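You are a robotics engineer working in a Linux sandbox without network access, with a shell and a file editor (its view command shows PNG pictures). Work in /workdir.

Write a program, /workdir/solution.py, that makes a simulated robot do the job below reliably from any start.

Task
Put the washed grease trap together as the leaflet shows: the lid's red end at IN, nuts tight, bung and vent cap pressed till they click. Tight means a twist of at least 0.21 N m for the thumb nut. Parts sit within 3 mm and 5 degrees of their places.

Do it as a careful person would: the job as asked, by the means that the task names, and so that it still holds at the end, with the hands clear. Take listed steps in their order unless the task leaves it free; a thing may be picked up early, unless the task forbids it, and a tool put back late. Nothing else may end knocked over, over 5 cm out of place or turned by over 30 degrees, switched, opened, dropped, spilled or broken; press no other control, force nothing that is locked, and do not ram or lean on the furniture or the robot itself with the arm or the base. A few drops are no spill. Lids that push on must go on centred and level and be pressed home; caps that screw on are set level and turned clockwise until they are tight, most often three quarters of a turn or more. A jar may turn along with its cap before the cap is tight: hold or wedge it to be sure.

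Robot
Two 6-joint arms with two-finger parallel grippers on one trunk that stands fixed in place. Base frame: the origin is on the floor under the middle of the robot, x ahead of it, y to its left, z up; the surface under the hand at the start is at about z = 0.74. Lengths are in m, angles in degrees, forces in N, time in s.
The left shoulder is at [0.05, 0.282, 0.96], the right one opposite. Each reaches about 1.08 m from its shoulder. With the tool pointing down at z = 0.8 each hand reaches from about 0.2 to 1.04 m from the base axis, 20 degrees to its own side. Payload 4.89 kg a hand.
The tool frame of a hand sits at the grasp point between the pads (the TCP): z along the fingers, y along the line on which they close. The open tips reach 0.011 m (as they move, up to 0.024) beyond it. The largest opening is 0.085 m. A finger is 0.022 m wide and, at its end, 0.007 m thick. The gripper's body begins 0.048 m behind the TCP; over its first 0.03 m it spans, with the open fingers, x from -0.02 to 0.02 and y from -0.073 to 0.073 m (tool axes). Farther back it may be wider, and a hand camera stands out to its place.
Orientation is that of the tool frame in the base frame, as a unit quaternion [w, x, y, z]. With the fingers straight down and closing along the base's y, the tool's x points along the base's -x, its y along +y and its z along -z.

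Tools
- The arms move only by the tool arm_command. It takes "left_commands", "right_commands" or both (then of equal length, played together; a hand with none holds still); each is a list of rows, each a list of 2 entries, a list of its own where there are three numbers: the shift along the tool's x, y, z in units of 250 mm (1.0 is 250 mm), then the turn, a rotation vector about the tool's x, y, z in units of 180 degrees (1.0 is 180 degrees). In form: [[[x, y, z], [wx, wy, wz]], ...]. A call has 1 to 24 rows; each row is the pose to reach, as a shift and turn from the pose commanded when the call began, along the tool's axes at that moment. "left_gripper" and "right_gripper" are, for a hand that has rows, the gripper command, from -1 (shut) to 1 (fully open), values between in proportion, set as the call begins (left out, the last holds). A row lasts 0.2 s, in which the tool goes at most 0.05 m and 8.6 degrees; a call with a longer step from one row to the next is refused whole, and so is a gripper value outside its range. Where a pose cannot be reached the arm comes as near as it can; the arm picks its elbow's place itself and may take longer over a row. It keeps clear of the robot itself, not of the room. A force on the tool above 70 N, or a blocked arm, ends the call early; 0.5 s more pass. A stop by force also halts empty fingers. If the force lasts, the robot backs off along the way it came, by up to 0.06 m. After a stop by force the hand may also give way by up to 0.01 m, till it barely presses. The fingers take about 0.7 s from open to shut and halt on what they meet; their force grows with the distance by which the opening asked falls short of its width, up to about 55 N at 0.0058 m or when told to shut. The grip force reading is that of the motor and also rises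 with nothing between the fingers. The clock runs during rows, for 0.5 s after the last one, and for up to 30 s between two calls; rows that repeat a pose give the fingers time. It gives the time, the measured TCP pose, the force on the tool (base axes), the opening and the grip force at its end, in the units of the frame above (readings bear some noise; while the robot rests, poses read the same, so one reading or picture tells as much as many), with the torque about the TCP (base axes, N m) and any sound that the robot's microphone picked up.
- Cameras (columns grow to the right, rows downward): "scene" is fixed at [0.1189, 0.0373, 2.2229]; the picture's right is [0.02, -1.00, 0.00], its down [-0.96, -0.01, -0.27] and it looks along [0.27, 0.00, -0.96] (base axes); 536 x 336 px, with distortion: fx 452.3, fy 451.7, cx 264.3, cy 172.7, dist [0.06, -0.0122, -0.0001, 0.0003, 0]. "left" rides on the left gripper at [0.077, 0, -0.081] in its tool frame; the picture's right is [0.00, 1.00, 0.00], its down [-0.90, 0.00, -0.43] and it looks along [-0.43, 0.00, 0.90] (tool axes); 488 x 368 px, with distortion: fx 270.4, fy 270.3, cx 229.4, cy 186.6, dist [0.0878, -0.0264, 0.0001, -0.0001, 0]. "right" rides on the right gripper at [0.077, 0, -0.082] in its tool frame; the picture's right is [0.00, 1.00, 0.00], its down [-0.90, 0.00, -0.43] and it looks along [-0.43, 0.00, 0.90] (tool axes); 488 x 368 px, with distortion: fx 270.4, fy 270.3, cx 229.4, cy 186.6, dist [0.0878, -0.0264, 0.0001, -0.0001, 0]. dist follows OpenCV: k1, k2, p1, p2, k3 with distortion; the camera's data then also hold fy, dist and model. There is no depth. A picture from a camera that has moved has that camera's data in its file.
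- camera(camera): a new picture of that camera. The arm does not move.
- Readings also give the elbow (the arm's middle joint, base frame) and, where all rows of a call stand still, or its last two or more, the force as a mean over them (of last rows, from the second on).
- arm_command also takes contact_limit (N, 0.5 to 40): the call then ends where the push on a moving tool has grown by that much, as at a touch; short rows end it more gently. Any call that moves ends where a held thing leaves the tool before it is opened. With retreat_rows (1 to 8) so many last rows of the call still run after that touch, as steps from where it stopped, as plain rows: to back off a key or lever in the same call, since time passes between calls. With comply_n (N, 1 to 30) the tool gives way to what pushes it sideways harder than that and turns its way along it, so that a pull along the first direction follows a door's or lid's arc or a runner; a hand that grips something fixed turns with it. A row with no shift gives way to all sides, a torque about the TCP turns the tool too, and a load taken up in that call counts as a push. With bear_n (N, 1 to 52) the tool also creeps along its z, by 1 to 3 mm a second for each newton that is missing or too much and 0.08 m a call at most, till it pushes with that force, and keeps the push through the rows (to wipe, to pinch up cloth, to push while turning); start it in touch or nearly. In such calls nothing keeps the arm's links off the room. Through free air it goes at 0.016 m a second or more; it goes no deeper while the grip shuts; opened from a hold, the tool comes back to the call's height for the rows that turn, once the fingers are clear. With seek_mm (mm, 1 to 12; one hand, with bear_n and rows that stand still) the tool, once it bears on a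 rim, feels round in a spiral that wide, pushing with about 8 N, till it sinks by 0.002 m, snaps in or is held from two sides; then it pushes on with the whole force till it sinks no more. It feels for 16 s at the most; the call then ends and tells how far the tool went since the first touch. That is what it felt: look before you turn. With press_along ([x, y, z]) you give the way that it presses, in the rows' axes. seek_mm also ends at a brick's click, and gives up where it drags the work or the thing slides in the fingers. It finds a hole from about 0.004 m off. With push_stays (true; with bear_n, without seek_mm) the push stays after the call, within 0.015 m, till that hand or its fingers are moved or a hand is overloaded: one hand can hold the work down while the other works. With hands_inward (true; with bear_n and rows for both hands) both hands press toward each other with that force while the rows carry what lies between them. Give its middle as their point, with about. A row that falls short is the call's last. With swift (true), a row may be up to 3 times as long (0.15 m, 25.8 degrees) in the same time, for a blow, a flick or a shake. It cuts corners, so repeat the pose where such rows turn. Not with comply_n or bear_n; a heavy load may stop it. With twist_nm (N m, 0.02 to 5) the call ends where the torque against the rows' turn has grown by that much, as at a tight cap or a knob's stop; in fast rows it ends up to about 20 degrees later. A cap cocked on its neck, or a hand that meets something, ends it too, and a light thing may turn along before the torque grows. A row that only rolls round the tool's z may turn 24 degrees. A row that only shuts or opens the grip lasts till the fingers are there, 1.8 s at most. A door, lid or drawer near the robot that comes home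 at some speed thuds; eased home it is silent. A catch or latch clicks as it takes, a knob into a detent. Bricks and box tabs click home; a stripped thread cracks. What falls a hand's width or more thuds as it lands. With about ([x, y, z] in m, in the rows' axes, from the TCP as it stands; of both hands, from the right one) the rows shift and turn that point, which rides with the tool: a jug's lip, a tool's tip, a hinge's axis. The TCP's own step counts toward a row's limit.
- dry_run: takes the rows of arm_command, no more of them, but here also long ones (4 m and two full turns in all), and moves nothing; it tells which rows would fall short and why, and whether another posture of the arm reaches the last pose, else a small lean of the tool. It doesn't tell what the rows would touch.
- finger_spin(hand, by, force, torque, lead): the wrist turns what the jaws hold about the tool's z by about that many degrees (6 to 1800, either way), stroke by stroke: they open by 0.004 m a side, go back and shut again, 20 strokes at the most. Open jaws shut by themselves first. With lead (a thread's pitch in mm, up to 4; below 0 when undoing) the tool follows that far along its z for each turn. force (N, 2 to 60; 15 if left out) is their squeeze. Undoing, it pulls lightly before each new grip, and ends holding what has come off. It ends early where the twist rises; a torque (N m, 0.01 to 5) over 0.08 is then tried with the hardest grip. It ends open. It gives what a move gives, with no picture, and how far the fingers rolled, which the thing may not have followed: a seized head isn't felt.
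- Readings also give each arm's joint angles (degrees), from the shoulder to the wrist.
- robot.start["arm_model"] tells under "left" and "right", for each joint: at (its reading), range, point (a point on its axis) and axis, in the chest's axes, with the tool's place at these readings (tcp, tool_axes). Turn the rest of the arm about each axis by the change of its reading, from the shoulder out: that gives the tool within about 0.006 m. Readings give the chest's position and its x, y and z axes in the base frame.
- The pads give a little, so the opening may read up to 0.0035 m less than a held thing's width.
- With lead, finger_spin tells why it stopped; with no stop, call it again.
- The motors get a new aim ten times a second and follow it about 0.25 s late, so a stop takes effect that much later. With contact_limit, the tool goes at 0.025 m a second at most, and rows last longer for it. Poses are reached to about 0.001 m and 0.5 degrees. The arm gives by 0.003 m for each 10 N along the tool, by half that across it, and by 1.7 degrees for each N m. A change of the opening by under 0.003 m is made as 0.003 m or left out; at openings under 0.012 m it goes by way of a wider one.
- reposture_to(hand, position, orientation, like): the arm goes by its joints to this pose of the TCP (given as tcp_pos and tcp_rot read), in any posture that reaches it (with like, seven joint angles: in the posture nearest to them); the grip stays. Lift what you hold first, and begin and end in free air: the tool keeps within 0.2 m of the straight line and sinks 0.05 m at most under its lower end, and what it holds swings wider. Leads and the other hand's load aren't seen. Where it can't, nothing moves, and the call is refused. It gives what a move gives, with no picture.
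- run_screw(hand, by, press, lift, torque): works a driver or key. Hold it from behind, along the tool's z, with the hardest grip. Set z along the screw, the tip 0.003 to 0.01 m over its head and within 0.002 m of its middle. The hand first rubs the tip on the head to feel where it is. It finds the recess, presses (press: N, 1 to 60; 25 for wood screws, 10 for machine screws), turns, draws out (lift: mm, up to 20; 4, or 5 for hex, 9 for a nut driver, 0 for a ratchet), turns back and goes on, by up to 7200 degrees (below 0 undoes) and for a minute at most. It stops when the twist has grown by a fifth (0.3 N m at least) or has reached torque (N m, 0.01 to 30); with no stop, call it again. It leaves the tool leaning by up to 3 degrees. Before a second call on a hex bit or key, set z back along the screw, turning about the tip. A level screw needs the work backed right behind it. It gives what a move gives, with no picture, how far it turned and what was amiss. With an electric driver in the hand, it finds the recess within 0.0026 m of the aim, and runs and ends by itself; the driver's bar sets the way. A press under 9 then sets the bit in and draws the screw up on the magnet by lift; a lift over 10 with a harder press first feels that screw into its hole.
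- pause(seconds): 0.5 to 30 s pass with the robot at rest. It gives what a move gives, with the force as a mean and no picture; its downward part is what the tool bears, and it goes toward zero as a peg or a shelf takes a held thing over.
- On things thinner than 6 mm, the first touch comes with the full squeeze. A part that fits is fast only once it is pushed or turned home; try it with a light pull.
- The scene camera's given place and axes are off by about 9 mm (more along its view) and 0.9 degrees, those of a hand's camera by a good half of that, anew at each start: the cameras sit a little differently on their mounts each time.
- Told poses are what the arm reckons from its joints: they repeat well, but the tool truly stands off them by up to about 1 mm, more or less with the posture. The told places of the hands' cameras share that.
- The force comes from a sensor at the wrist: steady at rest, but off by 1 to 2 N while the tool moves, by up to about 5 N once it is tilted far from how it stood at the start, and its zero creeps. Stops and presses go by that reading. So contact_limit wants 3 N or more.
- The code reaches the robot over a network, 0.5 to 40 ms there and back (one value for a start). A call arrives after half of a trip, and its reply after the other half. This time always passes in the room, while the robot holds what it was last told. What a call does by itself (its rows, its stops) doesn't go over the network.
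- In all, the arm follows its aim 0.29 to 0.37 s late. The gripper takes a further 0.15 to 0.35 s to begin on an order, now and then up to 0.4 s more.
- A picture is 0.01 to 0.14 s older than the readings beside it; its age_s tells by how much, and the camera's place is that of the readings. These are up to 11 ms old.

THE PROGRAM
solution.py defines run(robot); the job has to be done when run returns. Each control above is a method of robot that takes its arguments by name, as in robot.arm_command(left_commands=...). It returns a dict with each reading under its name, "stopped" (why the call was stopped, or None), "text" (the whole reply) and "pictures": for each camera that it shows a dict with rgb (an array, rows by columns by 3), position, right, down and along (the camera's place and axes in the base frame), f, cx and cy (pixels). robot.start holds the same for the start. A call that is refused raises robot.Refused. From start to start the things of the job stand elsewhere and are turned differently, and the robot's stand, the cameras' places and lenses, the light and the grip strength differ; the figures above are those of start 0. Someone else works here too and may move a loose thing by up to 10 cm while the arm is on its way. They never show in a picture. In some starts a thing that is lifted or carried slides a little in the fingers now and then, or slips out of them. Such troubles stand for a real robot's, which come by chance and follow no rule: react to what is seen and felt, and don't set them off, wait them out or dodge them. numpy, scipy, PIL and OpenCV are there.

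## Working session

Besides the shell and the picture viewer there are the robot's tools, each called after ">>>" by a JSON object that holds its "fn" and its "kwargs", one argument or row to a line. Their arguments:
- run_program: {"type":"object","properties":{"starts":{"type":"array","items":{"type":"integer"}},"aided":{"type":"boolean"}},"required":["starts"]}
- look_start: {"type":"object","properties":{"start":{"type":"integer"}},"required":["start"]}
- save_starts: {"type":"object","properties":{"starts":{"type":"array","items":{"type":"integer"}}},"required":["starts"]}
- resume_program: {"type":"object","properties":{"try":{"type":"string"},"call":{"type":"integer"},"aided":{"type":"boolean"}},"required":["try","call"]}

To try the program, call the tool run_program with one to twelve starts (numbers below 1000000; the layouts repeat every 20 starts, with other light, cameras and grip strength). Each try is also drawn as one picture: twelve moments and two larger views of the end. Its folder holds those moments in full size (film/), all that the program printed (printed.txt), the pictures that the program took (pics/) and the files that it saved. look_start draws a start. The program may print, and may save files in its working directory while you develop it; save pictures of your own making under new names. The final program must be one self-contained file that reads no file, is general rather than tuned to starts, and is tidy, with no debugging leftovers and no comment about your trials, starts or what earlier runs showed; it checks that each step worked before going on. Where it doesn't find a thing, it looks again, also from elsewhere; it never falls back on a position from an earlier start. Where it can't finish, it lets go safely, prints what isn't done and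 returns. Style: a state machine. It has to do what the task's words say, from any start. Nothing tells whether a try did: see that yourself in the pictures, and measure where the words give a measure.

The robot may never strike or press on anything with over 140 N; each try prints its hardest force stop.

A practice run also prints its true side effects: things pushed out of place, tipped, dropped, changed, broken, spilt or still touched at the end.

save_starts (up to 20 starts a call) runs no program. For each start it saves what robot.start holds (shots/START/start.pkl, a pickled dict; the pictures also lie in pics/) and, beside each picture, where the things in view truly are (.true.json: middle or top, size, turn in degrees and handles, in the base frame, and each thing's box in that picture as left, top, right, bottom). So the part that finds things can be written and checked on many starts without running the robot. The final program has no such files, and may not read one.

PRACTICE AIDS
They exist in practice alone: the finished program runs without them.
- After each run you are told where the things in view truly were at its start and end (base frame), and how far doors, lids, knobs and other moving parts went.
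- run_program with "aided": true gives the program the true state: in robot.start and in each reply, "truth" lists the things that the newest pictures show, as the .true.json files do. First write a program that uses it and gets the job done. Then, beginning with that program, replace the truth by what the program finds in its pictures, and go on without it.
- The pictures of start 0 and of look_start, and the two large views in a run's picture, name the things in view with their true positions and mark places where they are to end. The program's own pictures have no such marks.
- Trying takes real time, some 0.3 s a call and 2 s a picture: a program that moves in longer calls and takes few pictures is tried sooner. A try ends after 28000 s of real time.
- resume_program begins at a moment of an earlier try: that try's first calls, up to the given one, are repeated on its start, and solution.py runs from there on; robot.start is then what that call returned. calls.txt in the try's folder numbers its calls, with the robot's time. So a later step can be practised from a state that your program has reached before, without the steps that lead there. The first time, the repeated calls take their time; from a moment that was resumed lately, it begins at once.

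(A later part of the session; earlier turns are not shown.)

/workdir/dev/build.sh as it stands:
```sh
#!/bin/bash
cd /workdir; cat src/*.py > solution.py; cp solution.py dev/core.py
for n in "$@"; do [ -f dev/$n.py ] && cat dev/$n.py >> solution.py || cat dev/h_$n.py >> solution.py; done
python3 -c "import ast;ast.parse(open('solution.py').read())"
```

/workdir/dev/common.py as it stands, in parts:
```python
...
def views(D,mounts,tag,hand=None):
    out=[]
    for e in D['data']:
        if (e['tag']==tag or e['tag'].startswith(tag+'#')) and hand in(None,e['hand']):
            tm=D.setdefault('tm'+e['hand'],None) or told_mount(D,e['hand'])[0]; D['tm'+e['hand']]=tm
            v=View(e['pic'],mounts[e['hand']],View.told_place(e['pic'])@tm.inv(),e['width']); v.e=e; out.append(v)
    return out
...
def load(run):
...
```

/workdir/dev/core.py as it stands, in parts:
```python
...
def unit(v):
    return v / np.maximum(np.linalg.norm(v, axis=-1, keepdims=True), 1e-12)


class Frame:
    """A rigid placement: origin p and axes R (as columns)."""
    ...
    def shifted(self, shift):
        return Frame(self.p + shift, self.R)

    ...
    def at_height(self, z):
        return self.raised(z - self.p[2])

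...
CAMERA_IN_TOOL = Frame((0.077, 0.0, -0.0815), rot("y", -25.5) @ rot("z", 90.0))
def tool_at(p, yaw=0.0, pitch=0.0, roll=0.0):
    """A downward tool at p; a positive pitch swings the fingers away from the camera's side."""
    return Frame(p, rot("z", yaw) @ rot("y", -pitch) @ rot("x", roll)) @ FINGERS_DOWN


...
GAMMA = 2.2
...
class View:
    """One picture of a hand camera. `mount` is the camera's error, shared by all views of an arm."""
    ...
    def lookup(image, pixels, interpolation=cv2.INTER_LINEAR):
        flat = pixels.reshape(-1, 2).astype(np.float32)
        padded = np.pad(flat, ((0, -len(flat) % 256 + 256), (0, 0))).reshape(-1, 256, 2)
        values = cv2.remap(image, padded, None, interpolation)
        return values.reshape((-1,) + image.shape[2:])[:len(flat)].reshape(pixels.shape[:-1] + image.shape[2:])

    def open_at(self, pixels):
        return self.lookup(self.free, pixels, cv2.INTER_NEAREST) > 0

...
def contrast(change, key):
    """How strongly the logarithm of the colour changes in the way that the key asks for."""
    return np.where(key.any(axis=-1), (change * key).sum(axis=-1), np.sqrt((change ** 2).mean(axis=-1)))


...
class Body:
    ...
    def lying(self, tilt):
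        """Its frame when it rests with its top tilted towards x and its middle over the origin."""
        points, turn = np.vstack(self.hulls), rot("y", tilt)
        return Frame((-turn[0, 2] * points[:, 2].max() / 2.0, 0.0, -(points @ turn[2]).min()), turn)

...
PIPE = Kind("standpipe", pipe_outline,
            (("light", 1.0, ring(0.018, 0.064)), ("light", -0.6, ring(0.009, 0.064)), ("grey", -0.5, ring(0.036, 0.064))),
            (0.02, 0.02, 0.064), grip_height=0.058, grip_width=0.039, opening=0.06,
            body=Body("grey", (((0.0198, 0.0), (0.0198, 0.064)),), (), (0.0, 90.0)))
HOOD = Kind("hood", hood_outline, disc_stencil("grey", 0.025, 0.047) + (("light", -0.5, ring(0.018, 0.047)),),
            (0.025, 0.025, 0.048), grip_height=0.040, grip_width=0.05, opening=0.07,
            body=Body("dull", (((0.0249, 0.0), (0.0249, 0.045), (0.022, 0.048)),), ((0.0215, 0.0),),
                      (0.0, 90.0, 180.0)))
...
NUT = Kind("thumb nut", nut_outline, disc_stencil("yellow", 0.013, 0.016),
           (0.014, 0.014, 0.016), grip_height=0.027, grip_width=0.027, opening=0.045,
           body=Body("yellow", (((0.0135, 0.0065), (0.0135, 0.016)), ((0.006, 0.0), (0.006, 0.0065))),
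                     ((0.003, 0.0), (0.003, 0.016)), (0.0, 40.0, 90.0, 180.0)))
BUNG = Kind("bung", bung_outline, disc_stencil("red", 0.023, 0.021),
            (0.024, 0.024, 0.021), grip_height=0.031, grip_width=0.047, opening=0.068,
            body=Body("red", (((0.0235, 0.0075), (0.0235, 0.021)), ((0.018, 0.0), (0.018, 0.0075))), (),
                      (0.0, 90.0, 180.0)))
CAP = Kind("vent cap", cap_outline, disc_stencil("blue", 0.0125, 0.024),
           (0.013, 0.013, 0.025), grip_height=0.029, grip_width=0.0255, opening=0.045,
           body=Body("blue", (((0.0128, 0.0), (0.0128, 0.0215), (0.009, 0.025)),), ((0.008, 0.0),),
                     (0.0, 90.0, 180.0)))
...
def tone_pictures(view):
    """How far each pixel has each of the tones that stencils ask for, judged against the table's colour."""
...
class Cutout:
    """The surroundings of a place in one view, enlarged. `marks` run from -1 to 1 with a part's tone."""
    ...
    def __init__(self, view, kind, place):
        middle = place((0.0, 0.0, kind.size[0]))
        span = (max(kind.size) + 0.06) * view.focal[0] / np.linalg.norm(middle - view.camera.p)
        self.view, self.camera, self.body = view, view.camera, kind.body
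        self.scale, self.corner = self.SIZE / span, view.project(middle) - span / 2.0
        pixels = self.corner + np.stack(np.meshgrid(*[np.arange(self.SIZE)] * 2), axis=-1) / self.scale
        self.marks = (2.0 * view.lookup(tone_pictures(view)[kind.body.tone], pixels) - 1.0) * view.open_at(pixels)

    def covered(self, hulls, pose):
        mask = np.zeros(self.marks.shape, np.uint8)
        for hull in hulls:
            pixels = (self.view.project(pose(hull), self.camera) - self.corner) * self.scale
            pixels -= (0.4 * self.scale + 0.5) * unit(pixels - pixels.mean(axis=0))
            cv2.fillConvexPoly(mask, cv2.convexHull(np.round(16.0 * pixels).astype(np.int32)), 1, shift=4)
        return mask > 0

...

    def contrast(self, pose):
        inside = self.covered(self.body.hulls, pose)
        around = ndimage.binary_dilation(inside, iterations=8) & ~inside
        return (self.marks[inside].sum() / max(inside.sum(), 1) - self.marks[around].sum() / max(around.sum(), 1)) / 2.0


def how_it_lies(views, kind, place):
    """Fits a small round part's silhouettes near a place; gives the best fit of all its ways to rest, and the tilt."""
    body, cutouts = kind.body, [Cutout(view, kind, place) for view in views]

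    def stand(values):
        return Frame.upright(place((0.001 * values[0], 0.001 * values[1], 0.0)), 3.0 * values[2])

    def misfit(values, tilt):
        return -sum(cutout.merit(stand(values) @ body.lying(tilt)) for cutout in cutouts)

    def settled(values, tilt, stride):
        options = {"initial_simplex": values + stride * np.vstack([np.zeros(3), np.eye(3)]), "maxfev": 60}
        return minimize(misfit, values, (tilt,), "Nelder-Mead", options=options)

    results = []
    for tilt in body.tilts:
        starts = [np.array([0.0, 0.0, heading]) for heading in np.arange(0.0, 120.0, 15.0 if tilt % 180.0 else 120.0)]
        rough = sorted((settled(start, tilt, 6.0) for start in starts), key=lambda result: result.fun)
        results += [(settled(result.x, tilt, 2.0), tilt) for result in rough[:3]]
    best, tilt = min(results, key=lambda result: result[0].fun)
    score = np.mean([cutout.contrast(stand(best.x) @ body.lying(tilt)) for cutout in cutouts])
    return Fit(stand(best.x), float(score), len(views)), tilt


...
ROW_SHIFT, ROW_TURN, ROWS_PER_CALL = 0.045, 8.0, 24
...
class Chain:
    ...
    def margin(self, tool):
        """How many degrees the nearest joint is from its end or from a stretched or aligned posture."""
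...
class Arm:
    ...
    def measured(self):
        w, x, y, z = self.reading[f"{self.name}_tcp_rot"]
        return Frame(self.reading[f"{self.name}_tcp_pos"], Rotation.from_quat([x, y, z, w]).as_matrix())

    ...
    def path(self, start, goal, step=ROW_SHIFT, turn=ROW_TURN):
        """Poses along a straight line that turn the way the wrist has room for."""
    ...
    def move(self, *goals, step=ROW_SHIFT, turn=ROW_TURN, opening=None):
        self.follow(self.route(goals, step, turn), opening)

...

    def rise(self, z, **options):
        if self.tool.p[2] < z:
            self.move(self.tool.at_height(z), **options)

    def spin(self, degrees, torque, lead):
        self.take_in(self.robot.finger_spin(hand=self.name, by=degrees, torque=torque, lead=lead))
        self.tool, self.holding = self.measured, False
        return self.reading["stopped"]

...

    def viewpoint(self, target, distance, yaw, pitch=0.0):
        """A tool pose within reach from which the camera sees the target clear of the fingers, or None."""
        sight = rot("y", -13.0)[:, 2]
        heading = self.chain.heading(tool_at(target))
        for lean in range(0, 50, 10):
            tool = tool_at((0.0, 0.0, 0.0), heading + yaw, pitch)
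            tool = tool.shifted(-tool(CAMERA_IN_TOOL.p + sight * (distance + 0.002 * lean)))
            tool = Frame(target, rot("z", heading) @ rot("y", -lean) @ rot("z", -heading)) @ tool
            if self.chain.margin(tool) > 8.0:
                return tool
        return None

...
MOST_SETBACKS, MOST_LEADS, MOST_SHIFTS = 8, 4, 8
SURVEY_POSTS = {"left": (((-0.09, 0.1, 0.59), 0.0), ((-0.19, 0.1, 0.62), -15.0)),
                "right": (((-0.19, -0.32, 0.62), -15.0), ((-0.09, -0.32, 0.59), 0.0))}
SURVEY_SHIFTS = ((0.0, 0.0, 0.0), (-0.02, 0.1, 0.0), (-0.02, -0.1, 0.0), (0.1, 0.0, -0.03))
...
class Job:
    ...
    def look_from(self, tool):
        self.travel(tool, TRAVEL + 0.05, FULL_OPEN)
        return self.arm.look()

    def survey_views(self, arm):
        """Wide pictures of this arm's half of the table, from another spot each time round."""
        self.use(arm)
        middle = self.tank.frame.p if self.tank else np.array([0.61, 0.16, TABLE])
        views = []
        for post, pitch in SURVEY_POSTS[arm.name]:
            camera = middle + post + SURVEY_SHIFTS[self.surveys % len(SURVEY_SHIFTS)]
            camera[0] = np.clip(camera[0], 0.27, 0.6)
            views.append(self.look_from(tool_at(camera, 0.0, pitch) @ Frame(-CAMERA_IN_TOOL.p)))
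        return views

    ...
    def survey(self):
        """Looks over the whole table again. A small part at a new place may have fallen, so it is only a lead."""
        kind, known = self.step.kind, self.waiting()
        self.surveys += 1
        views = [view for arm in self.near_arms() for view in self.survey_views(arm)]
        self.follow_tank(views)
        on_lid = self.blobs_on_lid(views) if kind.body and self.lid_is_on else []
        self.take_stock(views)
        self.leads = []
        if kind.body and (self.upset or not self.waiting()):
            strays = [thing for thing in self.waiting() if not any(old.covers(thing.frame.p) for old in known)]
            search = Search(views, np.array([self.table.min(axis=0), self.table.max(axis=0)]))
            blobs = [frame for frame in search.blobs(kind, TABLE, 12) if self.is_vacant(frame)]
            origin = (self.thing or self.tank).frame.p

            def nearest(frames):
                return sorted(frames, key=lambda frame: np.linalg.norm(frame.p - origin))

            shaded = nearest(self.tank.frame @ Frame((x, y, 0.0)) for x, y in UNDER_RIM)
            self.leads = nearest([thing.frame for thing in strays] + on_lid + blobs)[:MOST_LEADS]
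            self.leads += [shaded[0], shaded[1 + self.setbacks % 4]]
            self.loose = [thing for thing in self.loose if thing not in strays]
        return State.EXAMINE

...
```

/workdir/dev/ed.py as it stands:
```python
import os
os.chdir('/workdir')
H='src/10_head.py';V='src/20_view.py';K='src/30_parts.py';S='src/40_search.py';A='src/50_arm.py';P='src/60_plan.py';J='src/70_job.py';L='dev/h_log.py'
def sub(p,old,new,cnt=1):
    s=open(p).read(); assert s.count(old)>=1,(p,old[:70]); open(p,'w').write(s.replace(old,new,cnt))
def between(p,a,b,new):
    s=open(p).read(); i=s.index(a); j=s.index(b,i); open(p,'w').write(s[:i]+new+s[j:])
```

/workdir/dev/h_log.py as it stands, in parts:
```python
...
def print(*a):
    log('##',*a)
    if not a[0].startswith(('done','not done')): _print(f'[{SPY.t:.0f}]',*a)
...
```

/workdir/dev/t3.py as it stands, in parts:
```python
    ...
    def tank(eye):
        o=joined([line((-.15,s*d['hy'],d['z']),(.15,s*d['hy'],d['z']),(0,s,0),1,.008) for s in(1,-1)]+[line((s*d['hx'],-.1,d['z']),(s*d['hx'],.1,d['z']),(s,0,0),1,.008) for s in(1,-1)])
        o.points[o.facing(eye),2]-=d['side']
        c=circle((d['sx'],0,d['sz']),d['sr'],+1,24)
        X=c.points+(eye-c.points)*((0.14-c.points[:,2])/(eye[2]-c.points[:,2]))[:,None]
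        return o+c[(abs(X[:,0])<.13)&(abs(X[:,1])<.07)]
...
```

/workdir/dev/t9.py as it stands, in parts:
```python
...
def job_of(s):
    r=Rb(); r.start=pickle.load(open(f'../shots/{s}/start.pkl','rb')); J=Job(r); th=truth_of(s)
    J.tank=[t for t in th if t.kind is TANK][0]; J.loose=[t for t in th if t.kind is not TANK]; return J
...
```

```bash
cd /workdir; cat > /tmp/e.py <<'EOF'
from ed import *
sub(J,'''            views.append(self.look_from(tool_at(camera, 0.0, pitch) @ Frame(-CAMERA_IN_TOOL.p)))
''','''            views.append(self.look_from(arm.within_reach(tool_at(camera, 0.0, pitch) @ Frame(-CAMERA_IN_TOOL.p))))
''')
sub(A,'''    def viewpoint(self,''','''    def within_reach(self, tool):
        """This tool frame, drawn towards the arm's base as far as that is needed."""
        inward = unit((self.chain.base - tool.p) * (1.0, 1.0, 0.0))
        nearer = (tool.shifted(distance * inward) for distance in np.arange(0.0, 0.3, 0.02))
        return next((option for option in nearer if self.chain.margin(option) > 5.0), tool)

    def viewpoint(self,''')
between(A,'    def rise(self','    def spin(','''    def rise(self, z, step=ROW_SHIFT):
        """Goes straight up to this height; an empty hand may stay a little lower."""
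        try:
            if self.tool.p[2] < z:
                self.move(self.tool.at_height(z), step=step)
        except Setback:
            if self.holding or self.measured.p[2] < z - 0.06:
                raise

''')
sub(J,'''            self.leads = nearest([thing.frame for thing in strays] + on_lid + blobs)[:MOST_LEADS]
            self.leads += [shaded[0], shaded[1 + self.setbacks % 4]]
''','''            seen = nearest([thing.frame for thing in strays] + on_lid + blobs)[:MOST_LEADS]
            self.leads = seen[:1] + nearest(seen[1:] + [shaded[0], shaded[1 + self.setbacks % 4]])
''')
sub(S,'''        self.marks = (2.0 * view.lookup(tone_pictures(view)[kind.body.tone], pixels) - 1.0) * view.open_at(pixels)
''','''        self.open = view.open_at(pixels)
        self.marks = (2.0 * view.lookup(tone_pictures(view)[kind.body.tone], pixels) - 1.0) * self.open
''')
between(S,'    def contrast(self, pose)','def how_it_lies','''    def contrast(self, pose):
        """How much more of the tone there is within the silhouette than around it, where both are in sight."""
        inside = self.covered(self.body.hulls, pose)
        around = ndimage.binary_dilation(inside, iterations=8) & ~inside
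        inner, outer = (self.marks[area].sum() / max(self.open[area].sum(), 0.6 * area.sum(), 1.0)
                        for area in (inside, around))
        return (inner - outer) / 2.0


''')
EOF
dev/py /tmp/e.py; dev/build.sh log; sed -n 1,60p dev/t9.py; cat dev/common.py; ls runs | tail -30
```

```text
from common import *
import json,time
TN={'grease trap tank':TANK,'baffle holder':RACK,'standpipe':PIPE,'pipe hood':HOOD,'weir plate':WEIR,'baffle plate':BAFFLE,'scrap basket':BASKET,'grease trap lid':LID,'thumb nut':NUT,'inspection bung':BUNG,'vent cap':CAP}
class Rb: pass
def truth_of(s):
    th=[];seen=[]
    for c in('scene','left','right'):
        j=json.load(open(f'../shots/{s}/pics/000_{c}.true.json')); j=j if isinstance(j,list) else j['things']
        for t in j:
            if t['name'] in TN and t['centre'] not in seen: seen.append(t['centre']); k=TN[t['name']]; th.append(Thing(k,Frame.upright(t['centre'][:2]+[TABLE+k.foot],t['yaw'])))
    return th
def job_of(s):
    r=Rb(); r.start=pickle.load(open(f'../shots/{s}/start.pkl','rb')); J=Job(r); th=truth_of(s)
    J.tank=[t for t in th if t.kind is TANK][0]; J.loose=[t for t in th if t.kind is not TANK]; return J
if __name__=='__main__':
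  for s in map(int,sys.argv[1:]):
    J=job_of(s); o=[]; t0=time.time()
    while J.todo:
        st=J.step; k=st.kind; e=k.name[-4:]+':'
        ts=[t for t in J.loose if t.kind is k]
        op=sorted([(p,t) for t in ts for a in J.arms for p in plans(a,t,J.seat,J.obstacles(t))],key=lambda x:x[0].cost)
        if not ts: e+='?'
        elif not op: e+='FAIL'
        else:
            p,t=op[0]; J.loose.remove(t); cross=t.frame.p[1]*(1 if p.arm.name=='left' else -1)<-0.12
            e+=f"{p.arm.name[0]}{int(p.pitch) or ''}({p.cost:.0f})"
            if cross:
                alt=[q for q,u in op if u is t and q.arm is not p.arm]
                e+=f"X{np.round(t.frame.p[:2],2).tolist()}"+(f"alt{alt[0].pitch:.0f}({alt[0].cost:.0f})" if alt else 'NOALT')
        o.append(e); J.todo.pop(0)
    print(s,' '.join(o),f'{time.time()-t0:.0f}s',flush=True)
import sys,glob,pickle
sys.path.insert(0,'/workdir/dev')
from core import *
def datasets(only=None):
    for f in sorted(glob.glob('/workdir/runs/00[45]_*/data.pkl')):
        s=int(f.split('start')[1].split('/')[0])
        if only and s not in only: continue
        yield s,pickle.load(open(f,'rb'))
def meas(e):
    w,x,y,z=e['rot']; return Frame(e['tcp'],Rotation.from_quat([x,y,z,w]).as_matrix())
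def told_mount(D,h):
    ms=[meas(e).inv()@View.told_place(e['pic']) for e in D['data'] if e['hand']==h]
    return Frame(np.mean([m.p for m in ms],0),Rotation.from_matrix([m.R for m in ms]).mean().as_matrix()),ms
def views(D,mounts,tag,hand=None):
    out=[]
    for e in D['data']:
        if (e['tag']==tag or e['tag'].startswith(tag+'#')) and hand in(None,e['hand']):
            tm=D.setdefault('tm'+e['hand'],None) or told_mount(D,e['hand'])[0]; D['tm'+e['hand']]=tm
            v=View(e['pic'],mounts[e['hand']],View.told_place(e['pic'])@tm.inv(),e['width']); v.e=e; out.append(v)
    return out
def true(D,name,k=0):
    t=D['truth'][name][k]; return Frame.upright(t['centre'][:2]+[TABLE],t['yaw'])
def draw(v,items,sc=2,crop=None,showmask=True):
    im=cv2.resize(np.clip(255*v.light**0.38,0,255).astype(np.uint8),None,fx=sc,fy=sc,interpolation=cv2.INTER_CUBIC)
    if showmask:
        c,_=cv2.findContours(cv2.resize(v.free,None,fx=sc,fy=sc,interpolation=0),cv2.RETR_LIST,1); cv2.drawContours(im,c,-1,(255,0,255),1)
    allp=[]
    for shape,frame in items:
        m=match(v,shape,frame,2); uv=v.project(frame(m.points)); ok=(abs(m.misses(frame))<1)&(m.weights>0.3); allp.append(uv)
        for p,o in zip(uv,ok): cv2.circle(im,tuple(np.round(((p+.5)*sc-.5)*16).astype(int)),14,(0,255,0) if o else (255,0,0),-1,cv2.LINE_AA,4)
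    if crop:
        P=np.vstack(allp); c=((P.min(0)+P.max(0))/2*sc) if len(P) else np.array(im.shape[1::-1])/2
        im=cv2.getRectSubPix(im,crop,tuple(map(float,np.round(c))))
    return im[::-1,::-1].copy()
def sheet(ims,cols,out='/workdir/dev/a.png'):
    ims=list(ims)
    while len(ims)%cols: ims.append(ims[0]*0)
    cv2.imwrite(out,np.vstack([np.hstack(ims[k:k+cols]) for k in range(0,len(ims),cols)])[...,::-1])
np.set_printoptions(precision=2,suppress=True,linewidth=170)
def load(run):
    out=[]
    for d in pickle.load(open(f'/workdir/runs/{run}/views.pkl','rb')):
        v=View.__new__(View); v.__dict__.update(d)
        old=d['light'].ndim==3
        v.light=((d['light'] if old else cv2.imdecode(d['light'],1)).astype(np.float32)/255)**GAMMA
        if not old: v.free=cv2.imdecode(d['free'],0)
        v.told=Frame(*d['told']); v.tool=Frame(*d['tool']); out.append(v)
    return out
def fits_of(v): return [(globals()[n],Frame(p,R)) for n,p,R in getattr(v,'fits',[])]
def unmask(v,margin=3):
    v.free=np.zeros(v.light.shape[:2],np.uint8); v.free[3:-3,3:-3]=1
    for piece in finger_hulls(v.width): v.hide(v.tool(piece),margin)
    return v
026_start408
026_start415
026_start419
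027_start408
028_start408
028_start414
029_start0
029_start9
030_start1
030_start10
030_start11
030_start13
030_start17
030_start2
030_start3
030_start4
030_start5
030_start6
030_start7
030_start8
031_start0
031_start1
031_start12
031_start14
031_start15
031_start17
031_start4
031_start5
031_start8
031_start9
```

```bash
cd /workdir; cat > /tmp/t.py <<'EOF'
from t9 import *
for s in range(20):
    J=job_of(s); o=[]
    for k,sh in enumerate(SURVEY_SHIFTS):
        for arm in J.arms:
            for post,pitch in SURVEY_POSTS[arm.name]:
                c=J.tank.frame.p+post+sh; c[0]=np.clip(c[0],.27,.6)
                t=tool_at(c,0,pitch)@Frame(-CAMERA_IN_TOOL.p); w=arm.within_reach(t)
                d=np.linalg.norm(w.p-t.p)
                if d>0 or arm.chain.margin(w)<=5: o.append(f"{k}{arm.name[0]}{d*100:.0f}({arm.chain.margin(t):.0f},{arm.chain.margin(w):.0f})")
    print(s,J.tank.frame.p[:2],' '.join(o))
EOF
dev/py /tmp/t.py
cat > /tmp/t2.py <<'EOF'
from common import *
import os,re
KN={k.name:k for k in (PIPE,HOOD,NUT,BUNG,CAP)}
TN={PIPE:'standpipe',HOOD:'pipe hood',NUT:'thumb nut',BUNG:'inspection bung',CAP:'vent cap'}
for run in sorted(os.listdir('../runs')):
    if run[:3] not in('030','031') or not os.path.exists(f'../runs/{run}/views.pkl'): continue
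    ds=pickle.load(open(f'../runs/{run}/views.pkl','rb'))
    def mk(d):
        v=View.__new__(View); v.__dict__.update(d); v.light=(cv2.imdecode(d['light'],1).astype(np.float32)/255)**GAMMA; v.free=cv2.imdecode(d['free'],0); v.told=Frame(*d['told']); v.tool=Frame(*d['tool']); return v
    o=[]
    for i,d in enumerate(ds):
        if 'lies' in d:
            name,n,pl,t,p,R=d['lies']; k=KN[name]; vs=[mk(x) for x in ds[i:i+n]]
            pose=Frame(p,R)@k.body.lying(t); cs=[Cutout(v,k,Frame(pl)) for v in vs]
            new=np.mean([c.contrast(pose) for c in cs])
            def old(c):
                inside=c.covered(c.body.hulls,pose); around=ndimage.binary_dilation(inside,iterations=8)&~inside
                return (c.marks[inside].sum()/max(inside.sum(),1)-c.marks[around].sum()/max(around.sum(),1))/2
            ol=np.mean([old(c) for c in cs])
            tr=[q for v in vs for q in v.truth if q['name']==TN[k]]; e=min([np.linalg.norm((p-q['centre'])[:2]) for q in tr],default=1)
            if ol<0.72 or e>0.01: o.append(f"{name[-4:]} {ol:.2f}->{new:.2f} {'T' if e<0.01 else 'F'}")
    print(run,' | '.join(o))
EOF
dev/py /tmp/t2.py
```

```text
0 [0.61 0.13] 
1 [0.57 0.19] 
2 [0.46 0.07] 
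3 [0.54 0.2 ] 
4 [0.51 0.24] 
5 [0.52 0.13] 
6 [0.54 0.14] 
7 [0.6  0.16] 
8 [0.47 0.27] 
9 [0.74 0.15] 
10 [0.68 0.13] 
11 [0.6  0.09] 
12 [0.67 0.3 ] 1r4(-1,13) 1r6(-1,14) 3r4(-1,9)
13 [0.61 0.23] 
14 [0.5  0.18] 
15 [0.63 0.3 ] 1r2(-9,10)
16 [0.54 0.13] 
17 [0.66 0.25] 
18 [0.63 0.22] 
19 [0.43 0.17] 
030_start1 
030_start10  nut 0.88->0.88 F
030_start11 hood 0.66->0.71 T
030_start13 
030_start17 hood 0.28->0.28 F | bung 0.22->0.22 F | bung 0.10->0.10 F | bung 0.17->0.17 F | bung 0.00->0.00 F | bung 0.24->0.24 F | bung 0.16->0.16 F | bung 0.13->0.13 F | bung 0.17->0.17 F | bung 0.11->0.11 F | bung 0.13->0.13 F | bung 0.18->0.17 F | bung 0.15->0.16 F | bung 0.27->0.27 F | bung 0.14->0.14 F | bung 0.10->0.10 F | bung 0.13->0.13 F | bung 0.16->0.16 F | bung 0.00->0.00 F | bung 0.16->0.16 F | bung 0.19->0.17 F | bung 0.08->0.08 F | bung 0.12->0.12 F | bung 0.00->0.00 F | bung 0.24->0.24 F | bung 0.17->0.17 F | bung 0.08->0.09 F | bung 0.09->0.09 F
030_start2 bung 0.25->0.25 F
030_start3 
030_start4  nut 0.37->0.37 T |  nut 0.42->0.42 T |  nut 0.56->0.56 T |  nut 0.32->0.32 T |  nut 0.62->0.62 T |  nut 0.56->0.56 T |  nut 0.35->0.35 T |  nut 0.39->0.39 T |  nut 0.27->0.27 T
030_start5 
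030_start6  nut 0.71->0.71 T
030_start7 pipe 0.26->0.32 F | pipe 0.55->0.55 F | pipe 0.20->0.20 F | pipe 0.19->0.19 F
030_start8  nut 0.88->0.88 F |  nut 0.87->0.87 F |  nut 0.85->0.85 F |  nut 0.87->0.87 F |  nut 0.86->0.86 F |  nut 0.87->0.87 F |  nut 0.88->0.88 F |  nut 0.87->0.87 F |  nut 0.85->0.85 F |  nut 0.87->0.87 F |  nut 0.85->0.85 F |  nut 0.87->0.87 F
031_start0  nut 0.87->0.87 F
031_start1  cap 0.89->0.89 F |  cap 0.93->0.93 F | hood 0.25->0.25 F | hood 0.00->0.00 F | hood 0.25->0.38 F | hood 0.00->0.00 F | hood 0.00->0.00 F | hood 0.60->0.63 F | hood 0.00->0.00 F | hood 0.51->0.51 F | hood 0.27->0.33 F | hood 0.07->0.10 F | hood 0.00->0.00 F | hood 0.50->0.50 F | hood 0.25->0.25 F | hood 0.28->0.28 F | hood 0.49->0.53 F | hood 0.01->0.02 F | pipe 0.18->0.17 F | pipe 0.00->0.00 F | pipe 0.48->0.58 F | pipe 0.14->0.14 F | pipe 0.18->0.18 F | pipe 0.16->0.16 F | pipe 0.18->0.18 F | pipe 0.30->0.36 F | pipe 0.16->0.16 F | pipe 0.12->0.12 F | pipe 0.07->0.12 F | pipe 0.21->0.21 F | pipe 0.19->0.19 F | pipe 0.43->0.47 F | pipe 0.20->0.20 F | pipe 0.43->0.49 F
031_start12  nut 0.88->0.88 F | pipe 0.22->0.22 F | pipe 0.17->0.17 F | pipe 0.16->0.16 F | pipe 0.12->0.14 F | pipe 0.43->0.43 F
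031_start14 hood 0.20->0.20 F | hood 0.00->0.00 F | hood 0.49->0.54 F | hood 0.23->0.23 F | hood 0.34->0.38 F | hood 0.35->0.58 T | hood 0.20->0.23 F | hood 0.00->0.00 F | hood 0.00->0.00 F | hood 0.00->0.00 F | hood 0.39->0.39 F | hood 0.23->0.23 F | hood 0.00->0.00 F | hood 0.23->0.23 F | hood 0.26->0.26 F | hood 0.44->0.47 F | hood 0.57->0.75 T | pipe 0.51->0.76 T | pipe 0.21->0.21 F | pipe 0.20->0.19 F | pipe 0.21->0.19 F | pipe 0.16->0.26 T | pipe 0.52->0.79 T | pipe 0.54->0.78 T | pipe 0.19->0.19 F | pipe 0.43->0.49 F | pipe 0.24->0.24 F | pipe 0.21->0.28 T | pipe 0.59->0.83 T | pipe 0.00->0.00 F | pipe 0.22->0.22 F | pipe 0.18->0.31 T | pipe 0.09->0.15 F
031_start15 hood 0.00->0.00 F | hood 0.49->0.49 F | hood 0.25->0.25 F | hood 0.59->0.67 F | hood 0.28->0.28 F | hood 0.23->0.23 F | hood 0.41->0.41 F | hood 0.24->0.24 F | hood 0.41->0.41 F | hood 0.38->0.54 T | hood 0.25->0.25 F | hood 0.49->0.49 F | hood 0.21->0.23 F | hood 0.34->0.34 F | hood 0.29->0.28 F | pipe 0.20->0.20 F | pipe 0.18->0.18 F | pipe 0.45->0.53 F | pipe 0.22->0.22 F | pipe 0.59->0.64 T | pipe 0.19->0.21 F | pipe 0.19->0.19 F | pipe 0.51->0.57 F | pipe 0.23->0.23 F | pipe 0.30->0.39 F
031_start17  cap 0.18->0.22 F | bung 0.71->0.71 T | bung 0.71->0.71 T | hood 0.52->0.52 F | hood 0.23->0.23 F | hood 0.00->0.00 F | hood 0.45->0.46 F | hood 0.26->0.32 F | hood 0.13->0.21 T | hood 0.00->0.00 F | hood 0.00->0.00 F | hood 0.00->0.00 F | hood 0.20->0.22 F | hood 0.38->0.37 F | hood 0.01->0.02 F | hood 0.00->0.00 F | hood 0.23->0.25 F | hood 0.40->0.40 F | hood 0.37->0.41 F
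031_start4  nut 0.85->0.85 F |  nut 0.87->0.87 F | hood 0.50->0.73 T | hood 0.00->0.00 F | hood 0.43->0.50 F | hood 0.25->0.25 F | hood 0.50->0.73 T | hood 0.31->0.47 T | hood 0.63->0.81 T | hood 0.18->0.18 F | hood 0.35->0.40 F | hood 0.25->0.25 F | hood 0.61->0.79 T | hood 0.49->0.71 T | hood 0.26->0.26 F | hood 0.00->0.00 F | hood 0.25->0.25 F | hood 0.53->0.71 T | hood 0.30->0.30 F | pipe 0.69->0.84 T | pipe 0.90->0.90 F
031_start5 hood 0.35->0.51 F | hood 0.00->0.00 F | hood 0.20->0.23 F | hood 0.41->0.48 F | pipe 0.25->0.25 F | pipe 0.00->0.00 F | pipe 0.14->0.14 F | pipe 0.00->0.00 F | pipe 0.52->0.76 T | pipe 0.18->0.18 F | pipe 0.00->0.00 F | pipe 0.00->0.00 F | pipe 0.66->0.71 F | pipe 0.21->0.21 F | pipe 0.18->0.20 F | pipe 0.27->0.27 F | pipe 0.20->0.19 F
031_start8  cap 0.14->0.16 F | bung 0.12->0.17 F | bung 0.16->0.20 F | hood 0.01->0.02 F | hood 0.00->0.00 F | pipe 0.19->0.19 F | pipe 0.17->0.17 F | pipe 0.00->0.00 F | pipe 0.46->0.46 F | pipe 0.58->0.82 T | pipe 0.31->0.51 T | pipe 0.00->0.00 F | pipe 0.00->0.00 F | pipe 0.50->0.53 F | pipe 0.00->0.00 F | pipe 0.63->0.88 T | pipe 0.00->0.00 F | pipe 0.00->0.00 F | pipe 0.20->0.20 F | pipe 0.29->0.29 F | pipe 0.62->0.84 T
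031_start9 bung 0.67->0.67 T | bung 0.89->0.89 F
```

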